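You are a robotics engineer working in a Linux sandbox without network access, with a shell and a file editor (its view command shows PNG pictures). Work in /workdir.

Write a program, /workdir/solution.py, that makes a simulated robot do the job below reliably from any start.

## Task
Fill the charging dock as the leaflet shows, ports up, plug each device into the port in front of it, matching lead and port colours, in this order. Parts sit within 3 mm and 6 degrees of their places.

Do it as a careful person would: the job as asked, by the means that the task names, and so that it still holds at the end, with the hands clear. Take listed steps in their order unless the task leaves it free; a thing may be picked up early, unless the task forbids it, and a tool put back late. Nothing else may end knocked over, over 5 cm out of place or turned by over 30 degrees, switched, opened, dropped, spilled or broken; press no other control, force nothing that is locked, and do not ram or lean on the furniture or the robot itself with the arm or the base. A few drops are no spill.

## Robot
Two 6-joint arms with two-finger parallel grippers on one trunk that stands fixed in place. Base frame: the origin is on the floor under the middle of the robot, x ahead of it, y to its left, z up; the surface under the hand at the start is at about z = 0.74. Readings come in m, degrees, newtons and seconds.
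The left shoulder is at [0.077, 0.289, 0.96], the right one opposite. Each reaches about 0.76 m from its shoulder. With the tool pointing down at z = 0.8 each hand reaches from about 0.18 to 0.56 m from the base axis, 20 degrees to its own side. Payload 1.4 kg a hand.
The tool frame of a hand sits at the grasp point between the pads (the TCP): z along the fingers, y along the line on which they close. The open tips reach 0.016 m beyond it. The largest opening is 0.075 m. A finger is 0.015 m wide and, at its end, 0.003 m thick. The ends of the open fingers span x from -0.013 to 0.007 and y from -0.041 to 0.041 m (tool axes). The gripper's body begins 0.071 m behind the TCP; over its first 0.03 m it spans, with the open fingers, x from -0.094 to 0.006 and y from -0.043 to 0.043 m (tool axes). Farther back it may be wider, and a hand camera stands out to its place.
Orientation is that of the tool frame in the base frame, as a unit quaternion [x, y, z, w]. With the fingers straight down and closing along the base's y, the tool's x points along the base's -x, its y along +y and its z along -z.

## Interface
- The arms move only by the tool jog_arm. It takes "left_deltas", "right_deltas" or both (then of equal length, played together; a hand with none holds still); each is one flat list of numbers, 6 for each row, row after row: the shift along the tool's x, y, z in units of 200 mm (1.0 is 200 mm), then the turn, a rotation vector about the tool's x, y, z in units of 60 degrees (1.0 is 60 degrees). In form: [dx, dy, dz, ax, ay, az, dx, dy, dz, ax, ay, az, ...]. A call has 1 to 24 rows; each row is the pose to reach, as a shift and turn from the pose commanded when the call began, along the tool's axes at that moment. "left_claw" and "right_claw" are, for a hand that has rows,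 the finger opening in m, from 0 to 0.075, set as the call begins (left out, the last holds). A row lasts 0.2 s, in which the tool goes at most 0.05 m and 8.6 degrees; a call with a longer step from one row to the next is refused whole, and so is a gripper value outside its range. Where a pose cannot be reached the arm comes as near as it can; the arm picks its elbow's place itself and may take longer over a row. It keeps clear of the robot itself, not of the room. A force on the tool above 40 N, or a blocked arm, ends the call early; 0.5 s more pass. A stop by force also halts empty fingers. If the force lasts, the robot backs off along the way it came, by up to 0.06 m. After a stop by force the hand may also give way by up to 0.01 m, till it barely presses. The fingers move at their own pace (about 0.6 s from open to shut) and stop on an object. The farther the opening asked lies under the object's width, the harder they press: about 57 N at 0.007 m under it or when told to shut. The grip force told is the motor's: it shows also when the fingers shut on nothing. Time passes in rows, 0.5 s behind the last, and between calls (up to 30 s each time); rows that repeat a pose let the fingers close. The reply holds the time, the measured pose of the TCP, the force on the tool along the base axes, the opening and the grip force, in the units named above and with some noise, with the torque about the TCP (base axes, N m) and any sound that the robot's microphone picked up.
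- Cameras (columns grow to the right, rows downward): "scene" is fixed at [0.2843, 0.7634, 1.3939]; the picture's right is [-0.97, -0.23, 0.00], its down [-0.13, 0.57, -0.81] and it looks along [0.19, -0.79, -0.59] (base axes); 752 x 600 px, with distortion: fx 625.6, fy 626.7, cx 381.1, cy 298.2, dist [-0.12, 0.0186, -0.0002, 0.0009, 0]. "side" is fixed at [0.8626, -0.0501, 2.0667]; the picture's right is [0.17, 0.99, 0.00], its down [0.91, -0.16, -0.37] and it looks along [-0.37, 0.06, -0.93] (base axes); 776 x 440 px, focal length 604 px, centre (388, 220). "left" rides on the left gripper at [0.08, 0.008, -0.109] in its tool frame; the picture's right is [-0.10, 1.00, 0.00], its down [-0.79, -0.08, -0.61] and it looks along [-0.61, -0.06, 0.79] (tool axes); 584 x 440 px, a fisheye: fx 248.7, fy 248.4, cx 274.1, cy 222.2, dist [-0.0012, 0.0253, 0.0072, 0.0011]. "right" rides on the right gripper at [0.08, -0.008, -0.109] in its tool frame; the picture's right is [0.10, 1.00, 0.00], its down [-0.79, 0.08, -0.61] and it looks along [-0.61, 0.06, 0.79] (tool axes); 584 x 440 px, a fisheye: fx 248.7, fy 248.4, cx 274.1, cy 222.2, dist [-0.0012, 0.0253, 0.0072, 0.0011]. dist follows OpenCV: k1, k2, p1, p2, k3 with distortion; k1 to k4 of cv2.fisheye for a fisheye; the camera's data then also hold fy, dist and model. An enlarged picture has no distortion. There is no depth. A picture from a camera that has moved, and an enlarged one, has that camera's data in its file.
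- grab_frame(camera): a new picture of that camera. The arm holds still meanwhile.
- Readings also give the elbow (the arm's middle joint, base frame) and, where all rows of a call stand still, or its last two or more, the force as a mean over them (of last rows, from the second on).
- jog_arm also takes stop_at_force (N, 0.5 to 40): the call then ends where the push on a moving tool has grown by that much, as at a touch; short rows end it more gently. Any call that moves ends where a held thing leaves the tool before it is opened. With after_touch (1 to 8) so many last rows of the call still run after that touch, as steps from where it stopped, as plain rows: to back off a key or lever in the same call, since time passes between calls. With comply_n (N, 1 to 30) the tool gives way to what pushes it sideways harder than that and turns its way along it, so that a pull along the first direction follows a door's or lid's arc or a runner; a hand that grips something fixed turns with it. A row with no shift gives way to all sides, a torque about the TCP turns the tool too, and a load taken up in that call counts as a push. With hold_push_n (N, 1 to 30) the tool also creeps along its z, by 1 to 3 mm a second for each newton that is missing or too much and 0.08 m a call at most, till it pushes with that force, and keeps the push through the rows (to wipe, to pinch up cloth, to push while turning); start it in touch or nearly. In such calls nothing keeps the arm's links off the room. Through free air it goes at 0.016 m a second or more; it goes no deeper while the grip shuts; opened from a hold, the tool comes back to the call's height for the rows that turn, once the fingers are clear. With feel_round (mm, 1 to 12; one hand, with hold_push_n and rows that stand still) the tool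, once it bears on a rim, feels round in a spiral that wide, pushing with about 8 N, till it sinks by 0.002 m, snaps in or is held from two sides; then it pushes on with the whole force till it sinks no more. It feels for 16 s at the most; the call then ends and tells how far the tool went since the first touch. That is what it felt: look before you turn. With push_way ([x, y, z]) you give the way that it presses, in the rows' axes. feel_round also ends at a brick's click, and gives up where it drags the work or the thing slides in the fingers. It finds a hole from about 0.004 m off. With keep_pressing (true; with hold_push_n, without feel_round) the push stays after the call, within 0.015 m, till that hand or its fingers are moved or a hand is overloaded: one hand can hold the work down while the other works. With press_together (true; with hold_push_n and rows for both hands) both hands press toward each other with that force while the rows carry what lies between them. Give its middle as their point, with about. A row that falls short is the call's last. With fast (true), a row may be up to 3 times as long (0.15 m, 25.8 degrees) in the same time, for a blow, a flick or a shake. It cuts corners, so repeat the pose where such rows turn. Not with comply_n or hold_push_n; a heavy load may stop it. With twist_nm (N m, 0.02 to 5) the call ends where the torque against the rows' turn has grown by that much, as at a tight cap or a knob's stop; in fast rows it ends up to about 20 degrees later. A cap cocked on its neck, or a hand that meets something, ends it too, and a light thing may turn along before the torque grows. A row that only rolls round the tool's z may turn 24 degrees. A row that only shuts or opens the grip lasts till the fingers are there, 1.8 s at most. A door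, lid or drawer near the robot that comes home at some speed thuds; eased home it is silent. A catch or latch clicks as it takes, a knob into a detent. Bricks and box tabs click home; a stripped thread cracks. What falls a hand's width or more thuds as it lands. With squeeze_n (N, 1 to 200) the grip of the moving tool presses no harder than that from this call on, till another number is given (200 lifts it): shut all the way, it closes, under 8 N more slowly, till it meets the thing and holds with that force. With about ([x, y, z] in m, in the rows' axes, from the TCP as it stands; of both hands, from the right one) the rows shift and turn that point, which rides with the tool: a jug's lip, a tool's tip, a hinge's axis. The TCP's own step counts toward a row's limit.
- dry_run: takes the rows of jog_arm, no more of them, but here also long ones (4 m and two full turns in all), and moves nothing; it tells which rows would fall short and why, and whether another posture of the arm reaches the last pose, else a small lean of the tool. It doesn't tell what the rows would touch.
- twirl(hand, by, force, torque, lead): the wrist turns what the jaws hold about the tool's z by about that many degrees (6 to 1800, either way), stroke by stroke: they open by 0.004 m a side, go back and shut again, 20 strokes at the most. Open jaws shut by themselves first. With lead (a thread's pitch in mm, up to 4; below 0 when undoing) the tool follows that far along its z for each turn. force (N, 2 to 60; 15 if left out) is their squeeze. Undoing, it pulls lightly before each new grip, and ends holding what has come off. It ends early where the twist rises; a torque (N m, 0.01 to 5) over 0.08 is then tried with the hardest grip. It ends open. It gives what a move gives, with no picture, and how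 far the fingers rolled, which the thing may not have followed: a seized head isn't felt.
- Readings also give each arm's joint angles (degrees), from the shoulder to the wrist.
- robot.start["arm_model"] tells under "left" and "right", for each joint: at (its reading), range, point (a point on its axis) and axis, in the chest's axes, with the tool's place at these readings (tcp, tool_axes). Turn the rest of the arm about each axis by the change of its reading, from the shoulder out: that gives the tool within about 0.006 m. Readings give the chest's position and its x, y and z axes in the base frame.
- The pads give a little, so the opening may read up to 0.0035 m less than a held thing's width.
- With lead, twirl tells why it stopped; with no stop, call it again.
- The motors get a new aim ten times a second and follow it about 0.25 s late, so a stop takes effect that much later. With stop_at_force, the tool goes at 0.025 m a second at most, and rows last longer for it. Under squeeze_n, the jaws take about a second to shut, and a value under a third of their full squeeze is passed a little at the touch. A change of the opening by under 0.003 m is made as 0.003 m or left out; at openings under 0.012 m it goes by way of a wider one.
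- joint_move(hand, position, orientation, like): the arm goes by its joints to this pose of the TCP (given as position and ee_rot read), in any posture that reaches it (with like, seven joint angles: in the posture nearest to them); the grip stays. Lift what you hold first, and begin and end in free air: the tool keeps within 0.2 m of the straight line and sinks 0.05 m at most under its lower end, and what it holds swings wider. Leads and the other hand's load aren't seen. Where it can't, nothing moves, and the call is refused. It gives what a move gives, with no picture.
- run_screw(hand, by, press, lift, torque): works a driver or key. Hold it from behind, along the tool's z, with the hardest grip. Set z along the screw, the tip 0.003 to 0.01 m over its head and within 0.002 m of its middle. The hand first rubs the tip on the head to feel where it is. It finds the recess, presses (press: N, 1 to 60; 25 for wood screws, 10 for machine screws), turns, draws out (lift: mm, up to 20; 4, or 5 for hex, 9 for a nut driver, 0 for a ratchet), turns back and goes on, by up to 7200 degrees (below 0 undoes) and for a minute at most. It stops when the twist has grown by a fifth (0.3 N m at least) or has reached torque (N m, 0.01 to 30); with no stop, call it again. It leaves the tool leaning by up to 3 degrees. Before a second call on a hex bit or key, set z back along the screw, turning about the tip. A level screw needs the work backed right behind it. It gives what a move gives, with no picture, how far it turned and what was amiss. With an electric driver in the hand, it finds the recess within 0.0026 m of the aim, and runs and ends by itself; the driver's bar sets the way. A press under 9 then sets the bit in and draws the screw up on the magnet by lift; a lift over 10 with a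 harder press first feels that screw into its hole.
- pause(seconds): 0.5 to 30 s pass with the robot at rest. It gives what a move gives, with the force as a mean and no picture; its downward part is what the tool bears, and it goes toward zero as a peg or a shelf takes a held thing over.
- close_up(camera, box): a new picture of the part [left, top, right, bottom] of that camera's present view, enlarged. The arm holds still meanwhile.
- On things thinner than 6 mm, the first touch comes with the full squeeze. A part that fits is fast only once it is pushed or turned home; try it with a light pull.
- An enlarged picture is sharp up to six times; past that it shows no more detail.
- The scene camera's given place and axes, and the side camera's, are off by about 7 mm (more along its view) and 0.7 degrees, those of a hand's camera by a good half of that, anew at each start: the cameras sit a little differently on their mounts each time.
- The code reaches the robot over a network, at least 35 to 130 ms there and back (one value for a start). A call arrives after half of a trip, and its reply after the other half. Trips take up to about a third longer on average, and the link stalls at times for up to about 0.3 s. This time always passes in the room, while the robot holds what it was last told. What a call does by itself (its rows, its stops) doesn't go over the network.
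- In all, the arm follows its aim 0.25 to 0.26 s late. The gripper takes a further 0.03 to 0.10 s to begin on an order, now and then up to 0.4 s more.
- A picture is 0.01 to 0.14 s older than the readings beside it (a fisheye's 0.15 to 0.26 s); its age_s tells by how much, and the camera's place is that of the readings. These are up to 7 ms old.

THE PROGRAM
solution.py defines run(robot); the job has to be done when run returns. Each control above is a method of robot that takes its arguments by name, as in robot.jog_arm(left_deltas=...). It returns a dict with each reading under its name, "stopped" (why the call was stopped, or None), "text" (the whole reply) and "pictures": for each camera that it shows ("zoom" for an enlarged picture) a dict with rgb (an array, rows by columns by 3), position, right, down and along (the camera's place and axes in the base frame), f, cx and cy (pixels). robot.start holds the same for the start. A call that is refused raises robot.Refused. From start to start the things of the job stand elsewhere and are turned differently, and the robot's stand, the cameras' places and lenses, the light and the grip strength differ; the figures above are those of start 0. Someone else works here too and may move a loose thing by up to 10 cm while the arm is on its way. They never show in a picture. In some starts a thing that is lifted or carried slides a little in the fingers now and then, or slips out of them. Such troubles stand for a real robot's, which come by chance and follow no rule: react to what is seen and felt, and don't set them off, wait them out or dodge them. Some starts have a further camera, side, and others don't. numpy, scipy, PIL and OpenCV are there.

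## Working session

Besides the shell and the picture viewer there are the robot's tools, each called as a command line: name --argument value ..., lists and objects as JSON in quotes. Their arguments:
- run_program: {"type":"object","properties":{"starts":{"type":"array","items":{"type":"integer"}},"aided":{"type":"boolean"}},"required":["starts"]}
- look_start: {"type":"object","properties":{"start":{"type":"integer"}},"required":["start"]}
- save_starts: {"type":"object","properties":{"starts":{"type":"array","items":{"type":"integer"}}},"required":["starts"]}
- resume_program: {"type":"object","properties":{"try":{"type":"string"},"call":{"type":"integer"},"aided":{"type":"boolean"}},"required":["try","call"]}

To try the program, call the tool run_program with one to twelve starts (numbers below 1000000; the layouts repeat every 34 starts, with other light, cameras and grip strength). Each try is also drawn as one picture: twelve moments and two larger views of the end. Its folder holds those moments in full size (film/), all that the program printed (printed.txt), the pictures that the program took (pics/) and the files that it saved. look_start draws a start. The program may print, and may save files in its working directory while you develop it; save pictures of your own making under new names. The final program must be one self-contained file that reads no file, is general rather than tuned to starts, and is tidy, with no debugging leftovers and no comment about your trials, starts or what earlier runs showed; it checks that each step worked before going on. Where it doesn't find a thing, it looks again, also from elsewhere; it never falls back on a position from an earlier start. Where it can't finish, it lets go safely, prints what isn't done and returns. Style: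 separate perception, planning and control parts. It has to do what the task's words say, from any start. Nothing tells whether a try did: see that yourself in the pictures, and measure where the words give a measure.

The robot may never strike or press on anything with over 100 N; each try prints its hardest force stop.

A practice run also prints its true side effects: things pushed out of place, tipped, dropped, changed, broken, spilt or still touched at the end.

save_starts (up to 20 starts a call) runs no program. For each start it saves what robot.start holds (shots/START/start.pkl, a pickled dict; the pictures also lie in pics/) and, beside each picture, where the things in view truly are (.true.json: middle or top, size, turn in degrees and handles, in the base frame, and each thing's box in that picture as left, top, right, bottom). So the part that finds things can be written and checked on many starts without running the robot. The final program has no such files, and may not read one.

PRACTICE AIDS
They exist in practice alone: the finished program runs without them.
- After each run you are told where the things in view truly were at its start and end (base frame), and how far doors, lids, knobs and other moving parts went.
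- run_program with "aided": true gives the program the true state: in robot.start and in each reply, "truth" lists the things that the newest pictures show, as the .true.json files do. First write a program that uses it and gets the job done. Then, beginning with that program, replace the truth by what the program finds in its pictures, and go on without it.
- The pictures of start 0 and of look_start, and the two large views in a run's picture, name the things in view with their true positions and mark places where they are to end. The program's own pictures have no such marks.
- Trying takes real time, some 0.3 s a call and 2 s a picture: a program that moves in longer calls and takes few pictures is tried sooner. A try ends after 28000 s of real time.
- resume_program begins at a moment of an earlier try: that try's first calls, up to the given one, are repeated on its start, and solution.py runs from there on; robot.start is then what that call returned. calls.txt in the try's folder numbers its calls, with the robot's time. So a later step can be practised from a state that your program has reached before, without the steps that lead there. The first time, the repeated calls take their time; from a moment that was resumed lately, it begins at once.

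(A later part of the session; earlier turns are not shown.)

```bash
cd /workdir && wc src/*.py && cat src/70_arm.py
```

```text
   174    710   5936 src/00_head.py
   139    750   5734 src/10_parts.py
   297   1799  14924 src/20_view.py
    55    351   2648 src/30_dock.py
    15    108    810 src/32_fingers.py
   136    980   7908 src/34_search.py
    93    656   4981 src/36_fit.py
    81    633   4845 src/38_leads.py
   292   1383  11533 src/40_scene.py
    88    562   4874 src/50_kin.py
    93    507   4530 src/52_calib.py
   169   1113   9367 src/54_plan.py
   225   1646  13419 src/56_grip.py
   134   1137   8607 src/58_places.py
   169    827   8493 src/70_arm.py
   474   3096  28259 src/72_eyes.py
   422   2365  20805 src/80_hands.py
   261   1285  13365 src/90_job.py
  3317  19908 171038 total


# ======================================================================
# Control: one arm
# ======================================================================

ROW_UNITS = np.r_[[0.2] * 3, [np.radians(60)] * 3]


class Arm:
    """Moves one arm to true poses and takes pictures with its camera.

    `offset` is what the calibration was last seen to miss; it fades as the hand goes elsewhere.
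    """

    MOST_TRIM, NEGLIGIBLE = spreads(5, 1.5), spreads(0, 0.3)

    def __init__(self, robot, name, chain):
        self.robot, self.name, self.chain = robot, name, chain
        self.lens = View(robot.start["pictures"][name])
        self.calibration = Calibration(chain, inverse(chain.tool) @ self.lens.told)
        self.planner = Planner(chain, self.calibration)
        self.table = self.lens.table
        self.partner, self.heard = None, set()
        self.take(robot.start)
        self.command = self.reading
        self.load = NO_LOAD
        self.offset, self.trim = np.zeros(6), np.zeros(6)

    def take(self, reply):
        rotation = Rotation.from_quat(reply[f"{self.name}_ee_rot"]).as_matrix()
        self.reading = pose(reply[f"{self.name}_position"], rotation)
        self.opening = float(np.clip(reply[f"{self.name}_width"], 0, WIDE_OPEN))
        self.force, self.squeeze = np.array(reply[f"{self.name}_ft_force"]), reply[f"{self.name}_finger_force"]
        self.angles = np.array(reply[f"{self.name}_joint angles"])[JOINTS]
        self.heard |= {sound for sound in ("snap", "pop") if sound in str(reply.get("heard"))}

    @property
    def tool(self):
        """Where the tool truly is."""
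        return nudged(self.calibration.true_tool(self.reading), self.offset)

    @property
    def aim(self):
        """Where the tool would be if nothing held it back."""
        return nudged(self.calibration.true_tool(self.command), self.offset)

    def solids(self):
        return self.planner.solids(self.tool, self.opening)

    def play(self, tools, rest=1, claw=None, **options):
        """Runs through true poses, one a row. Tells whether it got to the end; a hard knock is a setback."""
        tools = np.concatenate([tools] + [tools[-1:]] * rest) @ inverse(nudged(np.eye(4), self.offset))
        readings = self.chain.drawn_in(self.calibration.reading_for(tools), 1.5 * MM)
        if claw is not None:
            options[f"{self.name}_claw"] = float(np.clip(claw, 0, WIDE_OPEN))
        for rows in np.array_split(readings, -(-len(readings) // 24)):
            deltas = (gap(self.command, rows) / ROW_UNITS).ravel().tolist()
            try:
                reply = self.robot.jog_arm(**{f"{self.name}_deltas": deltas}, **options)
            except self.robot.Refused as refusal:
                raise Setback(f"the {self.name} arm refused a move: {refusal}") from None
            self.take(reply)
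            self.command = rows[-1]
            if reply["stopped"] or "out of reach" in reply["text"]:
                self.command = self.reading
                if reply["stopped"] and "as much as was asked" in reply["stopped"]:
                    return False
                raise Setback(f"the {self.name} arm was stopped: {reply['stopped'] or 'out of reach'}")
        return True

    def slide(self, tool, step=12 * MM, **options):
        """Goes straight to a pose."""
        return self.play(line(self.aim, tool, step), **options)

    def bend_elbow(self):
        """Bends the elbow the right way again if it has gone past straight."""
        if self.angles[2] < self.chain.zero[2] + 2:
            goal = self.chain.drawn_in(self.reading, 22 * MM)
            like = np.insert(self.chain.solve(goal)[0], 2, 0)
            with contextlib.suppress(self.robot.Refused):
                self.take(self.robot.joint_move(hand=self.name, position=goal[:3, 3].tolist(), like=like.tolist(),
                                                orientation=Rotation.from_matrix(goal[:3, :3]).as_quat().tolist()))
                self.command = goal

    def travel(self, tool, solids, pace=1.0):
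        """Goes to a pose by a free way."""
        self.bend_elbow()
        corners = self.planner.route(self.aim, tool, solids + self.partner.solids(), self.opening, self.load)
        legs = [self.planner.sweep(a, b, pace * 42 * MM, pace * 7.5) for a, b in zip(corners, corners[1:])]
        rows = np.concatenate([np.concatenate([leg, leg[-1:]]) for leg in legs])
        distances, angles = apart(self.aim, rows)
        offsets = np.minimum.accumulate(np.exp(-(distances / 0.12) ** 2 - (angles / 45) ** 2))[:, None] * self.offset
        self.offset, self.trim = offsets[-1], np.zeros(6)
        self.play(nudged(rows, self.offset - offsets))
        self.catch_up(tool)

    def catch_up(self, tool, most_lag=4 * MM, most_degrees=0.8):
        """Goes on to the pose last aimed at if the arm rests far off it, as it does after a stop."""
        distance, angle = apart(self.command, self.reading)
        if distance > most_lag or angle > most_degrees:
            self.command = self.reading
            self.slide(tool)

    def settle(self, tool, swing_degrees=1.0):
        """Goes to a pose close by, rocks the joints' friction off there and makes up for any sag."""
        rocking = ((-1) ** np.arange(9) * np.linspace(1, 0, 9))[:, None] * spreads(0, swing_degrees)
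        for _ in range(2):
            self.play(np.concatenate([line(self.aim, tool, 6 * MM), nudged(tool, rocking)]), rest=0)
            lag = gap(self.command, self.reading)
            if np.all(np.abs(lag) < spreads(1.5, 0.5)):
                return
            trim = np.clip(self.trim + 0.8 * lag, -self.MOST_TRIM, self.MOST_TRIM)
            self.command, self.trim = nudged(self.command, trim - self.trim), trim

    def make_up(self, point=np.eye(4), share=1.0):
        """Adds to the coming moves a share of what a frame on the hand lags behind its aim, but for the last bit of its turn."""
        lag = gap(self.command @ point, self.reading @ point)
        lag -= np.clip(lag, -self.NEGLIGIBLE, self.NEGLIGIBLE)
        self.command = nudged(self.command @ point, lag * share) @ inverse(point)

    def set_fingers(self, opening, **options):
        self.play(self.aim[None], rest=3, claw=opening, **options)

    def reopen(self, opening, solids):
        """Changes the opening of empty fingers, first rising till they have the room."""
        if abs(opening - self.opening) > 3 * MM:
            tools = shifted(self.aim, lattice((0, -0.03), [0], (0, 0.025, 0.05, 0.09)))
            room = np.min([self.planner.clearance(tools, solids, width) for width in np.linspace(self.opening, opening, 7)], 0)
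            best = np.where(self.planner.slack(tools) > 2, np.minimum(room, 7 * MM), -1).argmax()
            if best:
                self.travel(tools[best], solids)
            self.set_fingers(opening)

    def rise(self, solids):
        """Goes up, and a little back if it must, till the hand is well clear."""
        tools = shifted(self.aim, lattice((0, -0.03), [0], np.arange(0, 0.17, 0.02)))
        room = np.minimum(self.planner.clearance(tools, solids, self.opening, self.load), Planner.MARGIN)
        best = np.where(self.planner.slack(tools) > 2, room, -1).argmax()
        if best:
            self.slide(tools[best], 20 * MM)

    def placed(self, view):
        view.frame = self.tool @ self.calibration.mount
        view.blockers = [solid.placed(self.tool) for solid in gripper_solids(self.opening)] + self.partner.solids()
        return view

    def posed(self, picture):
        view = View(picture, self.table)
        self.reading = view.told @ inverse(self.calibration.nominal_mount)
        return self.placed(view)

    def ready(self):
        """The camera as it is now, for telling what it would see."""
        return self.placed(self.lens)

    def trust(self, view):
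        """Takes the hand's pose from a view of its camera that has been set right."""
        self.offset = gap(self.calibration.true_tool(self.reading), view.frame @ inverse(self.calibration.mount))
        self.placed(view)

    def glance(self):
        """A wide picture."""
        return self.posed(self.robot.grab_frame(camera=self.name)["pictures"][self.name])

    def look(self, points, margin=6):
        """A close picture of some points, as far as the camera covers them."""
        box = self.ready().box_around(points, margin)
        return self.posed(self.robot.close_up(camera=self.name, box=box)["pictures"]["zoom"])
```

```bash
cd /workdir && cat src/80_hands.py
```

```text
# ======================================================================
# Control: picking up and putting in
# ======================================================================

TAPS = np.vstack([np.zeros(3), turn(Z, np.array([180, 60, 300, 0, 120, 240])) @ X])
SWAY = np.c_[np.interp(range(19), (-1, 2, 9, 18), (0, 1, 1, 0))] * (turn(Z, 45.0 * np.arange(19)) @ X)
SOCKET_STROKES = [(-22 * MM * way, 9 * MM * way) for way in (X, -X, Y, unit(X - Y))]
PORT_STROKES = [(-30 * MM * way, 45 * MM * way) for way in (-Y, Y, -0.5 * X, 0.5 * X, -Y)]
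PRESSES = (5, 0), (10, 0), (10, 3.5), (15, 0), (20, 0), (13, 5), (24, 0), (28, 0), (18, 6), (32, 0), (36, 0)


@dataclass
class Hold:
    """A part in a hand, with the `opening` that the fingers read when the grip was last checked.

    The grip is `sure` once it has been seen from two sides, and `clarity` is how well the part's place showed at the last look.
    A plug may be `caught_in` a socket that it was pressed onto.
    """
    arm: Arm
    part: Part
    grip: Grip
    opening: float
    sure: bool = False
    clarity: float = 0.0
    caught_in: Place = None
    setbacks: int = 0
    watched_from: tuple = ()

    @property
    def frame(self):
        """Where the part is."""
        return self.arm.tool @ inverse(self.grip.tool)

    @property
    def has_turned(self):
        return abs(self.arm.opening - self.opening) > (1.2 if self.part.shape.is_plug else 3.7) * MM

    def seen_at(self, frame):
        self.grip = Grip(inverse(frame) @ self.arm.tool, self.grip.width)
        self.arm.load = replace(self.arm.load, points=apply(inverse(self.grip.tool), self.part.shape.skin()))

    def bearing(self, frame, forces):
        """The aims at which the part stays at a pose and pushes with each of some forces."""
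        return self.arm.chain.bearing(frame @ self.grip.tool, frame[:3, 3], forces)


class Hands:
    """Moves one part at a time, and checks each step by sight and by the arm's readings."""

    def __init__(self, scene, eyes):
        self.scene, self.eyes, self.hold = scene, eyes, None

    def seize(self, arm, part, grip, play):
        """Closes the fingers on a part. Tells False if a close look shows that it needs another grip."""
        self.eyes.call(arm)
        above = lambda height: shifted(part.grip_frame @ grip.tool, height * way_out(part.frame, part.grip_frame @ grip.tool))
        arm.reopen(grip.opening(play), self.scene.obstacles())
        arm.travel(above(STAND_OFF), self.scene.obstacles())
        planned = part.grip_frame
        seen = self.eyes.measure(arm, part)
        if not seen:
            self.eyes.insist(part)
        distance, angle = apart(planned, part.grip_frame)
        if distance > 8 * MM or angle > 8 or arm.planner.slack(above(np.c_[[0, 26]] * MM)).min() < 0.5:
            return False
        if not seen:
            self.eyes.call(arm)
            arm.travel(above(STAND_OFF), self.scene.obstacles())
            self.eyes.measure(arm, part)
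        arm.slide(above(26 * MM))
        arm.settle(above(0 if part.standing else 4 * MM), 0.6)
        free = arm.force[2]
        for height in () if part.standing else (-3, 0, 2):
            arm.slide(above(height * MM), 2.5 * MM)
            if arm.force[2] < free + 13:
                break
        grip = grip.closed_at(inverse(part.grip_frame) @ arm.tool)
        arm.set_fingers(0.0)
        print("  gripped", arm.opening * 1000, grip.width * 1000, arm.force)
        if part.is_loose_plug:
            grip = grip.rolls(part.shape, arm.opening)[0]
        if abs(arm.opening - grip.width) > 3.7 * MM:
            self.release(arm, grip.opening(play), part.frame)
            raise Setback(f"the fingers missed the {part.shape.name}")
        self.hold = Hold(arm, part, grip, arm.opening)
        arm.load = Load(apply(inverse(grip.tool), part.shape.skin()))
        return True

    def lift(self):
        arm, part = self.hold.arm, self.hold.part
        if part.shape.is_plug:
            lead = self.scene.lead_of(part)
            lead.stir()
            lead.haunt = lead.port.frame[:3, 3] * (1, 1, 0) + (-0.1, -0.1, TABLE_Z)
            arm.load.tether, arm.load.leash = lead.tether(part), LEASH
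        rise = part.depth + 25 * MM
        part.forget()
        arm.slide(shifted(arm.aim, rise * Z), 5 * MM)
        self.examine_hold()

    def check_hold(self):
        """It is a setback if the held part has left the fingers or turned in them."""
        arm, shape = self.hold.arm, self.hold.part.shape
        if arm.opening < 0.6 * MM:
            arm.load, self.hold = NO_LOAD, None
            arm.set_fingers(PINCH_OPENING)
            raise Setback(f"the {shape.name} slipped out")
        if self.hold.has_turned:
            raise Setback(f"the {shape.name} turned in the fingers")

    def examine_hold(self):
        hold = self.hold
        hold.opening = hold.arm.opening
        self.check_hold()
        if hold.part.shape.is_plug:
            self.eyes.examine(hold)

    def take_stock(self):
        """After a surprise: finds out whether a part is still in the fingers, and how."""
        if self.hold is not None:
            self.hold.setbacks += 1
            self.hold.arm.set_fingers(0.0)
            with contextlib.suppress(Setback):
                self.examine_hold()

    def release(self, arm, opening, frame):
        """Opens the fingers and backs them off a part."""
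        arm.set_fingers(opening)
        arm.load, self.hold = NO_LOAD, None
        arm.slide(shifted(arm.aim, STAND_OFF * way_out(frame, arm.aim)), 7 * MM)

    def hover(self, frame):
        """Brings the held part to a little above a pose, from higher up, so that the joints' friction acts one way."""
        arm, tools = self.hold.arm, shifted(frame @ self.hold.grip.tool, np.c_[[15, 15, 13, 11, 9]] * MM * Z)
        arm.play(np.concatenate([line(arm.aim, tools[0], 6 * MM), tools[1:]]))

    def align(self, place, mouth):
        """Looks at the held part above a pose, and again after a big correction. Tells whether its place was seen."""
        seen = False
        for _ in range(3):
            self.hover(mouth)
            self.check_hold()
            expected = self.hold.frame
            seen = self.eyes.gauge(self.hold, place) or seen
            print("  align", gap(mouth, self.hold.frame) * U)
            if np.all(np.abs(gap(expected, self.hold.frame)) < spreads(4, 3)):
                break
        return seen

    def brush(self, mouth, stroke):
        """Sweeps the held plug's tip low across its port, along as much of a stroke as there is room for, to push any cord off it."""
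        hold, arm = self.hold, self.hold.arm
        low, shares = shifted(mouth @ hold.grip.tool, 1.8 * MM * Z), np.linspace(1, 0, 6)

        def farthest(offset):
            tools = shifted(low, np.c_[shares] * offset)
            room = arm.planner.clearance(shifted(tools, 6 * MM * Z), self.scene.solids() + arm.partner.solids(), arm.opening, arm.load)
            return tools[np.argmax((room > 2 * MM) & (arm.planner.slack(tools) > 2) | (shares == 0))]

        start, end = map(farthest, stroke)
        for corner in shifted(start, 13 * MM * Z), shifted(start, 3 * MM * Z), start:
            arm.make_up(inverse(hold.grip.tool), 0.7)
            arm.slide(corner, 5 * MM)
            print("  brush", gap(mouth, hold.frame) * U, arm.force)
        arm.slide(end, 5 * MM)
        print("  brush", gap(mouth, hold.frame) * U, arm.force)

    def home_in(self, mouth, place=None, stroke=None):
        """Brings the held part to just above a pose in small steps that make up for the arm's lag, with a last look at a place."""
        hold = self.hold
        if stroke is None:
            self.hover(mouth)
        else:
            self.brush(mouth, stroke)
        for distance in (5.8, 4.3, 2.8, 1.8, 0.8, 0.3, 0):
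            if distance == 1.8 and place is not None:
                self.eyes.gauge(hold, place)
            if distance < 0.8 and np.abs(gap(mouth, hold.frame)[:2]).max() < 0.55 * MM:
                break
            offset = (1.2 + min(distance, 2.3)) * Z + max(distance - 2.3, 0) * (Z if stroke is None else unit(stroke[1]))
            hold.arm.make_up(inverse(hold.grip.tool), 0.7)
            hold.arm.slide(shifted(mouth @ hold.grip.tool, offset * MM), 6 * MM)
            print("  home", gap(mouth, hold.frame) * U, hold.arm.force)

    def tap_in(self, place, mouth, scatter):
        """Dips the held part into the mouth of its place, each time a little elsewhere, till it goes in."""
        hold = self.hold
        for aside in TAPS * scatter:
            self.home_in(shifted(mouth, aside), None if aside.any() else place)
            hold.arm.play(shifted(mouth @ hold.grip.tool, aside + np.c_[[1, 0, -1, -2, -3.5, -5, -6]] * MM * Z))
            print("  tap", aside[:2] * 1000, gap(mouth, hold.frame) * U, hold.arm.force)
            if (hold.frame - mouth)[2, 3] < -3.7 * MM:
                return True
        return False

    def set_down(self, frame):
        """Lowers the held part till it bears, then takes the push off. Tells whether it got all the way down."""
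        hold, arm = self.hold, self.hold.arm
        home = frame @ hold.grip.tool
        give = (hold.bearing(frame, -Z) @ inverse(hold.grip.tool) - frame)[:3, 3]
        pushing = shifted(home, -np.c_[[2, 4, 5]] * MM * (0.25 * Z + 0.75 * give / give[2]))
        arm.play(np.concatenate([line(arm.aim, home, 2.5 * MM), pushing]))
        print("  down", gap(frame, hold.frame) * U, arm.force)
        height = (hold.frame - frame)[2, 3]
        arm.slide(shifted(home, max(height - MM, -3 * MM) * Z))
        return height < 3.5 * MM

    def push(self, frame, since, newtons, sway=0):
        """Brings the held plug's downward push from one force to another, and then adds a side force that goes round.

        Tells what is left of the push: nothing if the arm was stopped.
        """
        forces = -np.c_[np.linspace(since, newtons, max(4, int(abs(newtons - since) / 6) + 2))] * Z
        try:
            self.hold.arm.play(self.hold.bearing(frame, np.vstack([forces, forces[-1] + sway * SWAY]) if sway else forces))
        except Setback as setback:
            print("  STOP", setback)
            return 0
        return newtons

    def press_home(self, mouth, frame):
        """Presses the held plug onto its port, harder and harder, and sways it now and then. Tells whether it is heard to snap in."""
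        hold, arm = self.hold, self.hold.arm
        entered, pushed = shifted(mouth, -2.5 * MM * Z), 0
        arm.heard.discard("snap")
        arm.slide(entered @ hold.grip.tool, 1.2 * MM)
        print("  dip", gap(frame, hold.frame) * U, arm.force)
        for newtons, sway in PRESSES:
            pushed = self.push(entered, pushed, newtons, sway)
            print("  press", newtons, sway, gap(frame, hold.frame) * U, arm.force, arm.heard)
            missed = (hold.frame - frame)[2, 3] < -(6 + 0.5 * newtons) * MM
            if "snap" in arm.heard or missed or not pushed or np.linalg.norm(arm.force) > 32:
                break
        if "snap" in arm.heard:
            entered, pushed = frame, self.push(frame, pushed, min(newtons + 3, 20))
        self.push(entered, self.push(entered, pushed, pushed / 2), 0)
        print("  down", gap(frame, hold.frame) * U, arm.force, "snap" in arm.heard)
        return "snap" in arm.heard

    def reseat(self, place):
        """Presses the held plug into a port that it stands in already, and leaves it there."""
        frame = min(place.frame @ HALF_TURNS, key=lambda frame: apart(frame, self.hold.frame)[1])
        self.leave(place, frame, self.press_home(frame @ pose(4 * MM * Z), frame))

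    def unplug(self):
        """Pulls the held plug, harder and harder, till it is heard to pop out."""
        hold, frame, pushed = self.hold, self.hold.frame, 0
        for newtons in (10, 17, 24, 31):
            pushed = self.push(frame, pushed, -newtons)
            print("  pull", newtons, gap(frame, hold.frame) * U, hold.arm.force, hold.arm.heard)
            if "pop" in hold.arm.heard:
                hold.arm.heard.discard("pop")
                return self.lift()
        self.push(frame, pushed, 0)
        self.reseat(hold.part.place)
        raise Setback(f"the {hold.part.shape.name} does not come out")

    def hand_over(self, frame, grip):
        """Holds the plug out at a pose, where the other hand takes it in a grip."""
        hold, giver, taker, obstacles = self.hold, self.hold.arm, self.hold.arm.partner, self.scene.obstacles()
        self.eyes.call(giver)
        taker.reopen(grip.opening(TAKING_PLAY), obstacles)
        giver.travel(frame @ hold.grip.tool, obstacles, pace=0.7)
        self.check_hold()
        frame, tool = hold.frame, taker.planner.toward(frame @ grip.tool, hold.frame @ grip.tool)
        taker.travel(tool @ pose(-STAND_OFF * Z), obstacles)
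        for distance in (14 * MM, 0):
            frame = self.eyes.spot(hold, frame)
            tool = taker.planner.toward(tool, frame @ grip.tool)
            taker.settle(tool @ pose(-distance * Z), 0.5)
        grip = grip.closed_at(inverse(frame) @ taker.tool)
        taker.set_fingers(0.0)
        print("  taken", taker.opening * 1000, grip.width * 1000, taker.force)
        if abs(taker.opening - grip.width) > 2.5 * MM:
            self.back_off(taker, grip.opening(TAKING_PLAY))
            raise Setback(f"the {taker.name} hand missed the {hold.part.shape.name}")
        self.hold = Hold(taker, hold.part, grip, taker.opening)
        taker.load, giver.load = giver.load, NO_LOAD
        self.hold.seen_at(self.hold.frame)
        self.back_off(giver, hold.grip.opening(RELEASE_PLAY))
        self.examine_hold()

    def back_off(self, arm, opening):
        arm.set_fingers(opening)
        arm.slide(arm.aim @ pose(-STAND_OFF * Z), 7 * MM)

    def carry(self, mouth):
        """Takes the held part to above a pose."""
        hold, arm = self.hold, self.hold.arm
        self.eyes.call(arm)
        obstacles = self.scene.obstacles(hold.part)
        above = shifted(mouth @ hold.grip.tool, np.c_[[20, 35, 50, 65]] * MM * Z)
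        room = arm.planner.rooms(above, obstacles, arm.opening, arm.load)[:, 0]
        room = np.where(arm.planner.slack(above) > 2, np.minimum(room, Planner.MARGIN), -1)
        arm.travel(above[room.argmax()], obstacles, pace=0.7)
        self.check_hold()

    def plug_in(self, place, mouth, frame):
        """Lines the held plug up and presses it, time after time, till it snaps in. Tells whether it did.

        Later tries brush across the port first, each another way. Only the last three press though the port isn't in plain sight.
        After a press in vain a device may hang on the plug, till its socket is seen again.
        """
        hold, arm = self.hold, self.hold.arm
        strokes = [None, *(SOCKET_STROKES if place.is_socket else PORT_STROKES)]
        self.eyes.post_watcher(hold, place)
        if not any(self.align(place, shifted(mouth, rise * MM * Z)) for rise in (0, 18)) and not hold.sure:
            return False
        for attempt, stroke in enumerate(strokes):
            self.home_in(mouth, place, None if hold.caught_in else stroke)
            print("  TRY", attempt, hold.sure, round(hold.clarity, 2), hold.caught_in is not None)
            if attempt >= len(strokes) - 3 or hold.caught_in or (hold.clarity > 0.75 and (hold.sure or not place.is_socket)):
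                if self.press_home(mouth, frame):
                    return True
                hold.sure, hold.caught_in = False, place if place.is_socket and not hold.has_turned else None
            clear = shifted(mouth @ hold.grip.tool, 12 * MM * Z)
            arm.slide(clear, 5 * MM)
            for _ in range(2):
                arm.catch_up(clear, 6 * MM, 1.8)
            self.eyes.post_watcher(hold, place)
            self.align(place, mouth)
        return False

    def slot_in(self, place, mouth, frame):
        """Lines the held part up and lowers it, time after time, till it gets all the way down. Tells whether it did."""
        for scatter in np.linspace(0.9, 2.1, 7) * MM:
            self.align(place, mouth)
            if (not place.depth or self.tap_in(place, mouth, scatter)) and self.set_down(frame):
                return True
        return False

    def put(self, place, frame):
        hold, shape, mouth = self.hold, self.hold.part.shape, frame @ pose(place.depth * Z)
        self.carry(mouth)
        if not (self.plug_in if shape.is_plug else self.slot_in)(place, mouth, frame):
            hold.arm.slide(shifted(mouth @ hold.grip.tool, (12 if hold.caught_in else 20) * MM * Z), 5 * MM)
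            raise Setback(f"the {shape.name} does not go in")
        self.leave(place, frame, shape.is_plug)

    def leave(self, place, frame, snapped):
        """Lets go of the held part in its place and, unless it has snapped in, looks whether it stays there."""
        hold, part = self.hold, self.hold.part
        part.frame, part.place, part.snapped = frame, place, snapped
        self.release(hold.arm, hold.grip.opening(RELEASE_PLAY), frame)
        if not snapped and not self.eyes.measure(hold.arm, part, 2.0):
            self.eyes.insist(part)
        part.snapped = snapped or (part.shape.is_plug and self.eyes.is_home(part))
        if part.sits_in(self.scene.pockets):
            part.frame = frame

    def lay_aside(self, frame):
        """Sets the held part on the table by feel. Where it comes to rest has to be seen anew."""
        hold = self.hold
        self.carry(frame)
        hold.arm.slide(shifted(frame @ hold.grip.tool, -4 * MM * Z), 4 * MM)
        self.release(hold.arm, hold.grip.opening(RELEASE_PLAY), frame)

    def let_down(self):
        """Lowers the held part straight down till it touches something, and lets go of it there."""
        hold = self.hold
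        with contextlib.suppress(Setback):
            hold.arm.slide(shifted(hold.arm.aim, (TABLE_Z - hold.arm.tool[2, 3]) * Z), 5 * MM, stop_at_force=10)
        self.release(hold.arm, hold.grip.opening(RELEASE_PLAY), hold.frame)

    def nudge(self, arm, plug, grip, way):
        """Tips a device past upright, with the open fingers around its plug, so that its foot slides under it; then eases it back."""
        start, end, middle = shifted(plug.frame @ grip.tool, np.c_[[-5, 18, 1]] * MM * way)
        self.eyes.call(arm)
        arm.reopen(grip.opening(CAGE_PLAY), self.scene.obstacles())
        arm.travel(start @ pose(-STAND_OFF * Z), self.scene.obstacles())
        arm.slide(start, 7 * MM)
        arm.slide(end, 2.5 * MM)
        arm.slide(middle, 0.8 * MM)
        arm.slide(middle @ pose(-STAND_OFF * Z), 4 * MM)

    def touch_down(self, arm, tool, opening):
        """Sets the fingertips on the table by feel. Tells how far above the pose the arm then aims."""
        self.eyes.call(arm)
        arm.reopen(opening, self.scene.obstacles())
        arm.travel(shifted(tool, STAND_OFF * Z), self.scene.obstacles())
        arm.slide(shifted(tool, 18 * MM * Z), 6 * MM)
        for height in (13, 9):
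            arm.make_up()
            arm.slide(shifted(tool, height * MM * Z), 3 * MM)
        free = arm.force[2]
        for height in range(1, -16, -3):
            arm.slide(shifted(tool, height * MM * Z), 3 * MM)
            print("  touch", height, (arm.tool - tool)[:3, 3] * 1000, arm.force, free)
            if arm.force[2] > free + 6:
                break
        return height * MM

    def rake(self, arm, lead, stroke):
        """Draws a cord closer with the shut fingers."""
        height = self.touch_down(arm, stroke[0], 0.0)
        lead.stir()
        arm.play(shifted(stroke, (height + MM) * Z))
        arm.slide(shifted(stroke[-1], STAND_OFF * Z))

    def tug(self, arm, lead, pinch, lifted, load, laying):
        """Lifts a lead by its cord and lays it down elsewhere."""
        self.touch_down(arm, pinch, PINCH_OPENING)
        lead.stir()
        lead.tugs += 1
        arm.set_fingers(PINCH_WIDTH)
        print("  pinched", arm.opening * 1000, arm.squeeze)
        try:
            arm.slide(shifted(pinch, 0.02 * Z), 5 * MM)
            print("  lifted", arm.opening * 1000, arm.squeeze)
            if arm.squeeze < 3:
                raise Setback(f"the fingers missed the {lead.colour} lead")
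            arm.load, lead.haunt = load, lead.waiting_spot - 0.02 * lead.outward
            arm.slide(lifted)
            arm.travel(laying[0], self.scene.obstacles(), pace=0.5)
            arm.play(np.concatenate([laying[[0] * 6], laying]))
            print("  laid", arm.opening * 1000, arm.squeeze)
        finally:
            arm.load = NO_LOAD
            arm.set_fingers(PINCH_OPENING)
            arm.slide(shifted(arm.aim, STAND_OFF * Z))
```

```bash
cd /workdir && cat src/90_job.py src/50_kin.py; cat exp/log.py; cat exp/t_elbow.py
```

```text
# ======================================================================
# The job
# ======================================================================

class Job:
    PATIENCE, MOST_SECONDS = 10, 24000

    def __init__(self, robot):
        self.arms = [Arm(robot, name, chain) for name, chain in chains_of(robot.start).items()]
        self.arms[0].partner, self.arms[1].partner = self.arms[::-1]
        self.scene = Scene()
        self.eyes = Eyes(robot, self.arms, self.scene)
        self.hands = Hands(self.scene, self.eyes)
        self.began = time.monotonic()

    @property
    def is_late(self):
        return time.monotonic() - self.began > self.MOST_SECONDS

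    @property
    def planners(self):
        return [arm.planner for arm in self.arms]

    def prepare(self):
        if self.scene.dock is None:
            for arm in self.arms:
                self.eyes.park(arm)
            self.eyes.find_dock()
            for camera in self.eyes.fixed:
                camera.register(self.scene.dock)
        for arm in self.arms:
            if len(arm.calibration.sightings) < 6:
                self.eyes.calibrate(arm)
        self.scene.place_stand(np.mean([arm.calibration.displacement() for arm in self.arms], 0))
        if not self.scene.surveyed and self.hands.hold is None:
            self.eyes.survey()

    def cheapest(self, parts, goals, choose, good_enough, without=(), extra=[]):
        """The best choice for any of some parts, by way of more and more stopovers till one is good enough."""
        for relays in (0, 2, 3) if parts[0].shape.is_plug else (0, 1, 3):
            plans = (itinerary(self.scene, part, goals, relays, self.planners, self.scene.solids(part, *without) + extra) for part in parts)
            best = min(((*choose(plan), plan.part) for plan in plans), key=lambda choice: choice[0])
            if best[0] < (50 if relays else good_enough):
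                break
        return best

    def make_room(self, parts, goal, waiting):
        """Moves a device that keeps the arms from some parts or from their goal: aside, or else into its pocket."""
        scene, points = self.scene, [goal.frame[:3, 3]] + [part.middle for part in parts]
        loose = [device for device in scene.devices if device.place not in scene.pockets and device not in parts + waiting]
        loose.sort(key=lambda device: np.linalg.norm(device.middle - points, axis=1).min())
        pockets = {device: pocket for device, pocket in zip(scene.devices, scene.pockets) if device.depth or not scene.empty(scene.slots)}
        groups = [group for count in range(len(loose)) for group in itertools.combinations(loose, count + 1)]
        for group in sorted(groups, key=lambda group: any(device.depth for device in group)):
            moved = [device.shape.solid(pockets[device].frame) for device in group if device in pockets]
            for extra in (moved, [])[:1 + bool(moved)]:
                if np.isfinite(self.cheapest(parts, [goal], Itinerary.best_grip, 50, group, extra)[0]):
                    device = group[0]
                    print("ROOM", device.shape.name, len(group))
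                    for_good = device.depth or (extra and device in pockets)
                    return self.deliver([device], [pockets[device]] if for_good else aside_places(scene, device, points), parts + waiting)
        raise Setback(f"no way for the {parts[0].shape.name}")

    def set_off(self, goals):
        """Puts the held part into a goal, or into the best place on the way there."""
        hold = self.hands.hold
        choose = lambda plan: plan.best_place(self.arms.index(hold.arm), hold.grip, hold.arm.tool)
        cost, place, frame, _ = self.cheapest([hold.part], goals, choose, 9 if hold.part.shape.is_plug else 6)
        print("PUT", round(cost, 1), place in goals, frame[:3, 3] * 1000)
        if np.isinf(cost):
            raise Setback(f"no place for the {hold.part.shape.name}")
        if place.taking:
            print("PASS", hold.arm.name, frame[:3, 2], place.taking.tool[:3, 3] * 1000, place.taking.tool[:3, 2])
            self.hands.hand_over(frame, place.taking)
        else:
            self.hands.put(place, frame)

    def give_up_hold(self):
        """Sets the held part down on the table; a plug that is caught in its socket is left there."""
        scene, hold, part = self.scene, self.hands.hold, self.hands.hold.part
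        if hold.caught_in:
            return self.hands.reseat(hold.caught_in)
        if part.shape.is_plug:
            scene.lead_of(part).haunt, places = scene.lead_of(part).lay_by, lay_bys(scene, part, hold.grip)
        else:
            places = table_places(part, [hold.frame[:3, :3]], spots_near(scene, part, hold.frame[:2, 3], 20), np.arange(0, 180, 30.0))
        plan = Itinerary(part, places, [], 0, self.planners, scene.solids(part))
        cost, _, frame = plan.best_place(self.arms.index(hold.arm), hold.grip, hold.arm.tool)
        print("ASIDE", part.shape.name, round(cost, 1), frame[:3, 3] * 1000, frame[:3, 2])
        if np.isfinite(cost):
            self.hands.lay_aside(frame)
        elif not part.shape.is_plug:
            self.hands.let_down()

    def advance(self, parts, goals):
        """Takes one of some parts a step on its way to one of some places. Tells whether there is a way."""
        if self.hands.hold is not None and self.hands.hold.part not in parts:
            self.give_up_hold()
            raise Setback("another part was in hand")
        if self.hands.hold is None:
            cost, hand, grip, play, part = self.cheapest(parts, goals, Itinerary.best_grip, 11)
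            if np.isinf(cost):
                return False
            print("PICK", part.shape.name, round(cost, 1), self.arms[hand].name, Rotation.from_matrix((part.grip_frame @ grip.tool)[:3, :3] @ DOWN).as_euler("ZYX", True), play)
            if not self.hands.seize(self.arms[hand], part, grip, play):
                return True
            if part.shape.is_plug and part.place in goals:
                self.hands.reseat(part.place)
                return True
            self.hands.lift()
        self.set_off(goals)
        return True

    def deliver(self, parts, goals, waiting=[]):
        """Brings one of some parts into one of some places."""
        for _ in range(10):
            if any(part.sits_in(goals) for part in parts):
                return
            if not self.advance(parts, goals):
                self.make_room(parts, goals[0], waiting)
        raise Setback(f"the {parts[0].shape.name} does not get to its place")

    def fetch_early(self):
        """Brings closer any device that the dividers would cut off."""
        scene = self.scene
        fence = [DIVIDER.solid(slot.frame) for slot in scene.slots]
        for device, pocket in zip(scene.devices, scene.pockets):
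            if not device.depth and np.isinf(self.cheapest([device], [pocket], Itinerary.best_grip, 50, scene.devices, fence)[0]):
                print("EARLY", device.shape.name)
                self.deliver([device], aside_places(scene, device, [scene.dock[:3, 3], scene.rack.middle]))

    def fill_dock(self):
        scene = self.scene
        if not scene.within(scene.slots):
            self.fetch_early()
        for index in reversed(range(len(scene.slots))):
            self.deliver([part for part in scene.dividers if part.place not in scene.slots[index + 1:]], [scene.slots[index]])
        for pocket, device in zip(scene.pockets[::-1], scene.devices[::-1]):
            self.deliver([device], [pocket])

    def rearrange(self, lead):
        """Lays a lead down before the dock, or at least draws it closer. Tells whether there was a way to."""
        points, yaws = self.eyes.find_cord(lead)
        for arm in self.arms[::-1] if len(points) else ():
            for tug in tugs(self.scene, lead, arm.planner, points, yaws):
                print("TUG", len(points), tug[0][:3, 3] * 1000, Rotation.from_matrix(tug[0][:3, :3] @ DOWN).as_euler("ZYX", True), tug[2].hanging)
                self.hands.tug(arm, lead, *tug)
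                return True
            for stroke in rakes(self.scene, lead, arm.planner, points, yaws):
                print("RAKE", len(points), stroke[0][:3, 3] * 1000, Rotation.from_matrix(stroke[0][:3, :3] @ DOWN).as_euler("ZYX", True))
                self.hands.rake(arm, lead, stroke)
                return True
        print("NOTUG", len(points))
        return lead.wide.snapped and self.draw_out(lead)

    def draw_out(self, lead):
        """Frees a narrow plug that can't be found or got at, by lifting the whole lead by its wide one. Tells whether there is a way."""
        cost, hand, grip, play, _ = self.cheapest([lead.wide], [lead.port], Itinerary.best_grip, 50)
        print("DRAW", round(cost, 1))
        if np.isfinite(cost) and self.hands.seize(self.arms[hand], lead.wide, grip, play):
            self.hands.unplug()
            for tool in hoisting(lead, self.planners[hand], self.arms[hand].tool):
                self.arms[hand].travel(tool, self.scene.obstacles(), pace=0.4)
        return np.isfinite(cost)

    def straighten(self, plug):
        """Stands a device upright that the cord on its plug has tipped in its pocket."""
        for _ in range(3):
            lean, way = self.eyes.lean_of(plug), cage(self.scene, plug, self.planners)
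            print("LEAN", lean * 1000, way is not None)
            if np.linalg.norm(lean) < 4.8 * MM or way is None:
                return
            self.hands.nudge(self.arms[way[0]], plug, way[1], -unit(lean))

    def locate(self, lead):
        """Finds a lead's lost plugs. One that stands in its port may be home already."""
        self.eyes.find_plugs(lead)
        for plug, goal in lead.open_ends:
            plug.snapped = plug.place is goal and self.eyes.is_home(plug)

    def connect(self, lead):
        """Puts a lead's wide plug into the dock and its narrow one into the device."""
        device = lead.socket.host
        if lead.attempts % 3 == 2 and not lead.narrow.depth and self.hands.hold is None and not self.eyes.is_home(device):
            self.eyes.insist(device)
        lead.attempts += bool(lead.open_ends)
        for _ in range(18):
            if self.hands.hold is None:
                self.eyes.inspect()
                if lead.open_ends and lead.open_ends[0][0].frame is None:
                    self.locate(lead)
            if not lead.open_ends:
                return
            if self.is_late:
                break
            plug, goal = lead.open_ends[0]
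            if self.hands.hold is None and plug.is_loose_plug:
                if (plug.frame is None or not lead.is_laid_out) and self.rearrange(lead):
                    continue
                if plug.frame is None:
                    raise Setback(f"the {plug.shape.name} is nowhere to be seen")
            if not self.advance([plug], [goal]) and not (plug.is_loose_plug and self.rearrange(lead)):
                raise Setback(f"no way for the {plug.shape.name}")
        raise Setback(f"the {lead.colour} lead does not get to its place")

    def recover(self):
        """Takes stock after a setback."""
        scene, hands = self.scene, self.hands
        for arm in self.arms:
            arm.planner.mishaps.append(arm.tool)
        hands.take_stock()
        if hands.hold is not None and hands.hold.setbacks >= (1 if hands.hold.part.shape.is_plug else 2):
            self.give_up_hold()
        for lead in scene.leads:
            lead.stir()
        scene.surveyed = hands.hold is not None or all(part.shape.is_plug for part in scene.loose_ends())

    def work(self):
        self.prepare()
        self.fill_dock()
        held = self.hands.hold and self.hands.hold.part
        for lead in sorted(self.scene.leads, key=lambda lead: -1 if held in lead.loose_plugs else lead.attempts // 6):
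            self.connect(lead)
        if not self.scene.loose_ends():
            self.straighten(self.scene.leads[0].narrow)
        for arm in self.arms:
            self.eyes.park(arm)
        self.eyes.inspect()

    def do(self):
        """Works till the job is done, or till setback follows setback without any headway."""
        fewest, patience = np.inf, self.PATIENCE
        while patience and self.scene.loose_ends() and not self.is_late:
            try:
                self.work()
            except Setback as setback:
                print("SETBACK", setback)
                with contextlib.suppress(Setback):
                    self.recover()
            left = len(self.scene.loose_ends())
            fewest, patience = min(left, fewest), self.PATIENCE if left < fewest else patience - 1
        self.finish()
        SNAP(self)

    def finish(self):
        """Lets go of anything held, takes the hands away and tells what is not done."""
        for let_go in (self.give_up_hold, self.hands.let_down):
            if self.hands.hold is not None:
                with contextlib.suppress(Setback):
                    let_go()
        for arm in self.arms:
            with contextlib.suppress(Setback):
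                self.eyes.park(arm)
        left = [part.shape.name for part in self.scene.loose_ends()]
        print("Not in place: " + ", ".join(left) if left else "The dock is filled and every device is plugged in.")


def run(robot):
    Job(robot).do()


# ======================================================================
# Planning: the arm's kinematics
# ======================================================================

JOINTS = [0, 1, 3, 4, 5, 6]
JOINT_STIFFNESS = np.array([154.0, 180.0, 209.0, 12.6, 13.4, 14.0])
DOWN = np.diag([-1.0, 1.0, -1.0])


def hand_rotation(yaw=0.0, tilt=0.0):
    """Fingers down and camera toward the robot, then tilted fingers-forward, then yawed."""
    return turn(Z, yaw) @ turn(-Y, tilt) @ DOWN


class Chain:
    """Forward and inverse kinematics of one arm. Angles are in degrees."""

    def __init__(self, model, chest):
        self.home = np.array(model["at"])[JOINTS]
        self.limits = np.array(model["range"])[JOINTS]
        self.points = apply(chest, np.array(model["point"])[JOINTS])
        self.axes = unit(np.array(model["axis"])[JOINTS] @ chest[:3, :3].T)
        self.tool = chest @ pose(model["tcp"], Rotation.from_matrix(np.array(model["tool_axes"]).T).as_matrix())
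        self.twists = pose(np.cross(self.points, self.axes), cross_matrix(self.axes)) - np.diag([0, 0, 0, 1])
        self.side = np.sign(self.points[0, 1])
        base, shoulder, elbow, wrist, knuckle, flange = self.points
        crossing = flange + self.axes[5] * np.dot(knuckle - flange, self.axes[5])
        self.crossing = np.r_[apply(inverse(self.tool), crossing), 1]
        self.root = np.r_[base[:2], shoulder[2]]
        self.lengths = np.linalg.norm([shoulder - self.root, elbow - shoulder, wrist - elbow, crossing - wrist], axis=1)
        self.zero = np.zeros(6)
        self.zero = self.home - self.solve(self.tool)[0]

    def links(self, angles):
        """Points and axes of the joints, and the pose of the tool."""
        changes = np.radians(angles - self.home)[..., None, None]
        steps = np.eye(4) + np.sin(changes) * self.twists + (1 - np.cos(changes)) * (self.twists @ self.twists)
        frames = np.stack(list(itertools.accumulate(np.moveaxis(steps, -3, 0), np.matmul)), -3)
        points = dot(frames[..., :3, :3], self.points[:, None]) + frames[..., :3, 3]
        return points, dot(frames[..., :3, :3], self.axes[:, None]), frames[..., 5, :, :] @ self.tool

    def forward(self, angles):
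        return self.links(angles)[2]

    def solve(self, tool):
        """Joint angles for a tool pose, and how many metres are left before the arm is stretched."""
        offset, upper, lower, drop = self.lengths
        crossing = (tool @ self.crossing)[..., :3] - self.root
        bearing = np.arctan2(crossing[..., 1], crossing[..., 0])
        out = unit(crossing * (1, 1, 0))
        tool_x, tool_y, tool_z = (tool[..., :3, k] for k in range(3))
        pitch = np.arctan2(dot(tool_z, out), tool_z[..., 2]) % (2 * np.pi)
        swing = np.arcsin(np.clip(dot(tool_z, np.cross(Z, out)), -1, 1))
        hinge = np.cos(pitch)[..., None] * out - np.sin(pitch)[..., None] * Z
        roll = np.arctan2(dot(hinge, tool_y), dot(hinge, tool_x))
        far = dot(crossing, out) - offset - drop * np.sin(pitch)
        high = crossing[..., 2] - drop * np.cos(pitch)
        span = np.hypot(far, high)
        bend = np.arccos(np.clip((span ** 2 - upper ** 2 - lower ** 2) / (2 * upper * lower), -1, 1))
        lean = np.arctan2(far, high) - np.arctan2(lower * np.sin(bend), upper + lower * np.cos(bend))
        angles = [-self.side * bearing, lean, bend, pitch - lean - bend, self.side * swing, self.side * roll]
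        return np.degrees(np.stack(angles, -1)) + self.zero, upper + lower - span

    def bearing(self, tool, point, forces):
        """The aims at which the soft joints keep the tool at a pose while it pushes at a point with each of some forces."""
        angles = self.solve(tool)[0]
        points, axes, model = self.links(angles)
        aims = angles + np.degrees(forces @ np.cross(axes, point - points).T / JOINT_STIFFNESS)
        aims = np.clip(aims, np.minimum(self.limits[:, 0] + 4, angles), np.maximum(self.limits[:, 1] - 4, angles))
        return self.forward(aims) @ inverse(model) @ tool

    def drawn_in(self, tools, least_spare):
        """The poses, moved toward the shoulder where the arm would be all but stretched."""
        angles, spare = self.solve(tools)
        points = self.links(angles)[0]
        return shifted(tools, np.maximum(least_spare - spare, 0)[..., None] * unit(points[..., 1, :] - points[..., 3, :]))

    def slack(self, tool):
        """Room to the nearest limit: degrees of a joint, or millimetres of stretch."""
        angles, spare = self.solve(tool)
        return np.minimum(np.minimum(angles - self.limits[:, 0], self.limits[:, 1] - angles).min(-1), spare / MM)


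def chains_of(start):
    chest = pose(start["chest position"], Rotation.from_matrix(np.array(start["chest axes"]).T).as_matrix())
    return {hand: Chain(start["arm_model"][hand], chest) for hand in ("left", "right")}
import pickle as _pk, io as _io, zlib as _zl, base64 as _b64
def _shapes(g): return {s.name:s for s in (g['DIVIDER'],g['RACK'],*g['DEVICES'],*g['WIDE_PLUGS'],*g['NARROW_PLUGS'])}
def dump_job(job,g):
    class P(_pk.Pickler):
        def persistent_id(s,o):
            n=type(o).__name__
            if n=='_Rec': return ('robot',)
            if n=='Shape': return ('shape',o.name)
            if isinstance(o,type) and g.get(o.__name__) is o: return ('class',o.__name__)
            if o is job.scene.cells: return ('cells',)
            if n=='ndarray' and o.ndim==3 and o.size>300000: return ('zeros',o.shape,o.dtype.str)
            if n=='Generator': return ('rng',)
    f=_io.BytesIO(); P(f,2).dump(job); return _b64.b85encode(_zl.compress(f.getvalue(),9)).decode()
def load_job(text,robot,g):
    class Un(_pk.Unpickler):
        def persistent_load(s,p):
            if p[0]=='robot': return robot
            if p[0]=='shape': return _shapes(g)[p[1]]
            if p[0]=='class': return g[p[1]]
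            if p[0]=='cells': return g['Scene']().cells
            if p[0]=='rng': return np.random.default_rng(1)
            return np.zeros(p[1],p[2])
    return Un(_io.BytesIO(_zl.decompress(_b64.b85decode(text)))).load()
import pickle as _pk, builtins as _b, io as _io, traceback as _tb, time as _tm
class _Rec:
    def __init__(s, robot):
        s._r=robot; s.start=robot.start; s.Refused=robot.Refused; s.log=[('start',{},s._strip(robot.start))]
    def _strip(s,r):
        d={k:v for k,v in r.items() if k!='pictures'}
        d['pictures']={k:{a:b for a,b in v.items() if a!='rgb'} for k,v in r.get('pictures',{}).items()}
        return d
    def __getattr__(s,name):
        if name.startswith('_'): raise AttributeError(name)
        f=getattr(s._r,name)
        def call(**kw):
            if _tm.time()-_T0>_LIMIT: raise KeyboardInterrupt
            try: r=f(**kw)
            except s.Refused as e:
                s.log.append((name,kw,{'refused':str(e)})); raise
            s.log.append((name,kw,s._strip(r))); return r
        return call
_run=run
_out=_io.StringIO()
_rec=None
def print(*a,**k):
    _b.print(f'[{len(_rec.log)-1 if _rec else 0}]',*a,**k,file=_out)
NOTES=[]
_VIEWS={}
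_vinit=View.__init__
def _vi(self,picture,table=None):
    _vinit(self,picture,table); self.call=len(_rec.log)-1
    if self.call:
        for k,v in _VIEWS.items():
            if not isinstance(v,tuple) and k<self.call-60: _VIEWS[k]=_vpack(v)
        _VIEWS[self.call]=self
def _vpack(v): return (v.frame,v.table,[(s.corners,s.normals,s.offsets) for s in v.blockers])
View.__init__=_vi
_SNAPS={}
def SNAP(job): _SNAPS[len(_rec.log)-1]=dump_job(job,globals())
def _snapped(f):
    def g(self,*a,**k):
        if _rec and len(_rec.log)-1 not in _SNAPS: SNAP(self)
        return f(self,*a,**k)
    return g
for _n in ('advance','connect','set_off','rearrange'):
    if hasattr(Job,_n): setattr(Job,_n,_snapped(getattr(Job,_n)))
U=np.r_[[1000]*3,[57.3]*3]
_T0=_tm.time(); _LIMIT=6600
_work=Job.work
def _w(self):
    try: _work(self)
    except Setback: raise
    except Exception:
        _tb.print_exc(file=_out); raise Setback('BUG')
Job.work=_w
def run(robot):
    global _rec,_T0
    _T0=_tm.time()
    np.set_printoptions(linewidth=200,suppress=True,precision=2)
    _rec=_Rec(robot); t0=_tm.time()
    try: _run(_rec)
    except BaseException:
        _tb.print_exc(limit=-3,file=_out)
    finally:
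        print('real',int(_tm.time()-t0),'cpu',int(_tm.process_time()))
        _pk.dump((_rec.log,NOTES,{k:v if isinstance(v,tuple) else _vpack(v) for k,v in _VIEWS.items()}),open('log.pkl','wb'))
        _pk.dump(_SNAPS,open('snaps.pkl','wb'))
        open('out.txt','w').write(_out.getvalue())
        _b.print(_out.getvalue()[-250:])
def go(job,robot):
    arm=job.arms[1]
    for _ in range(4): arm.bend_elbow()
```

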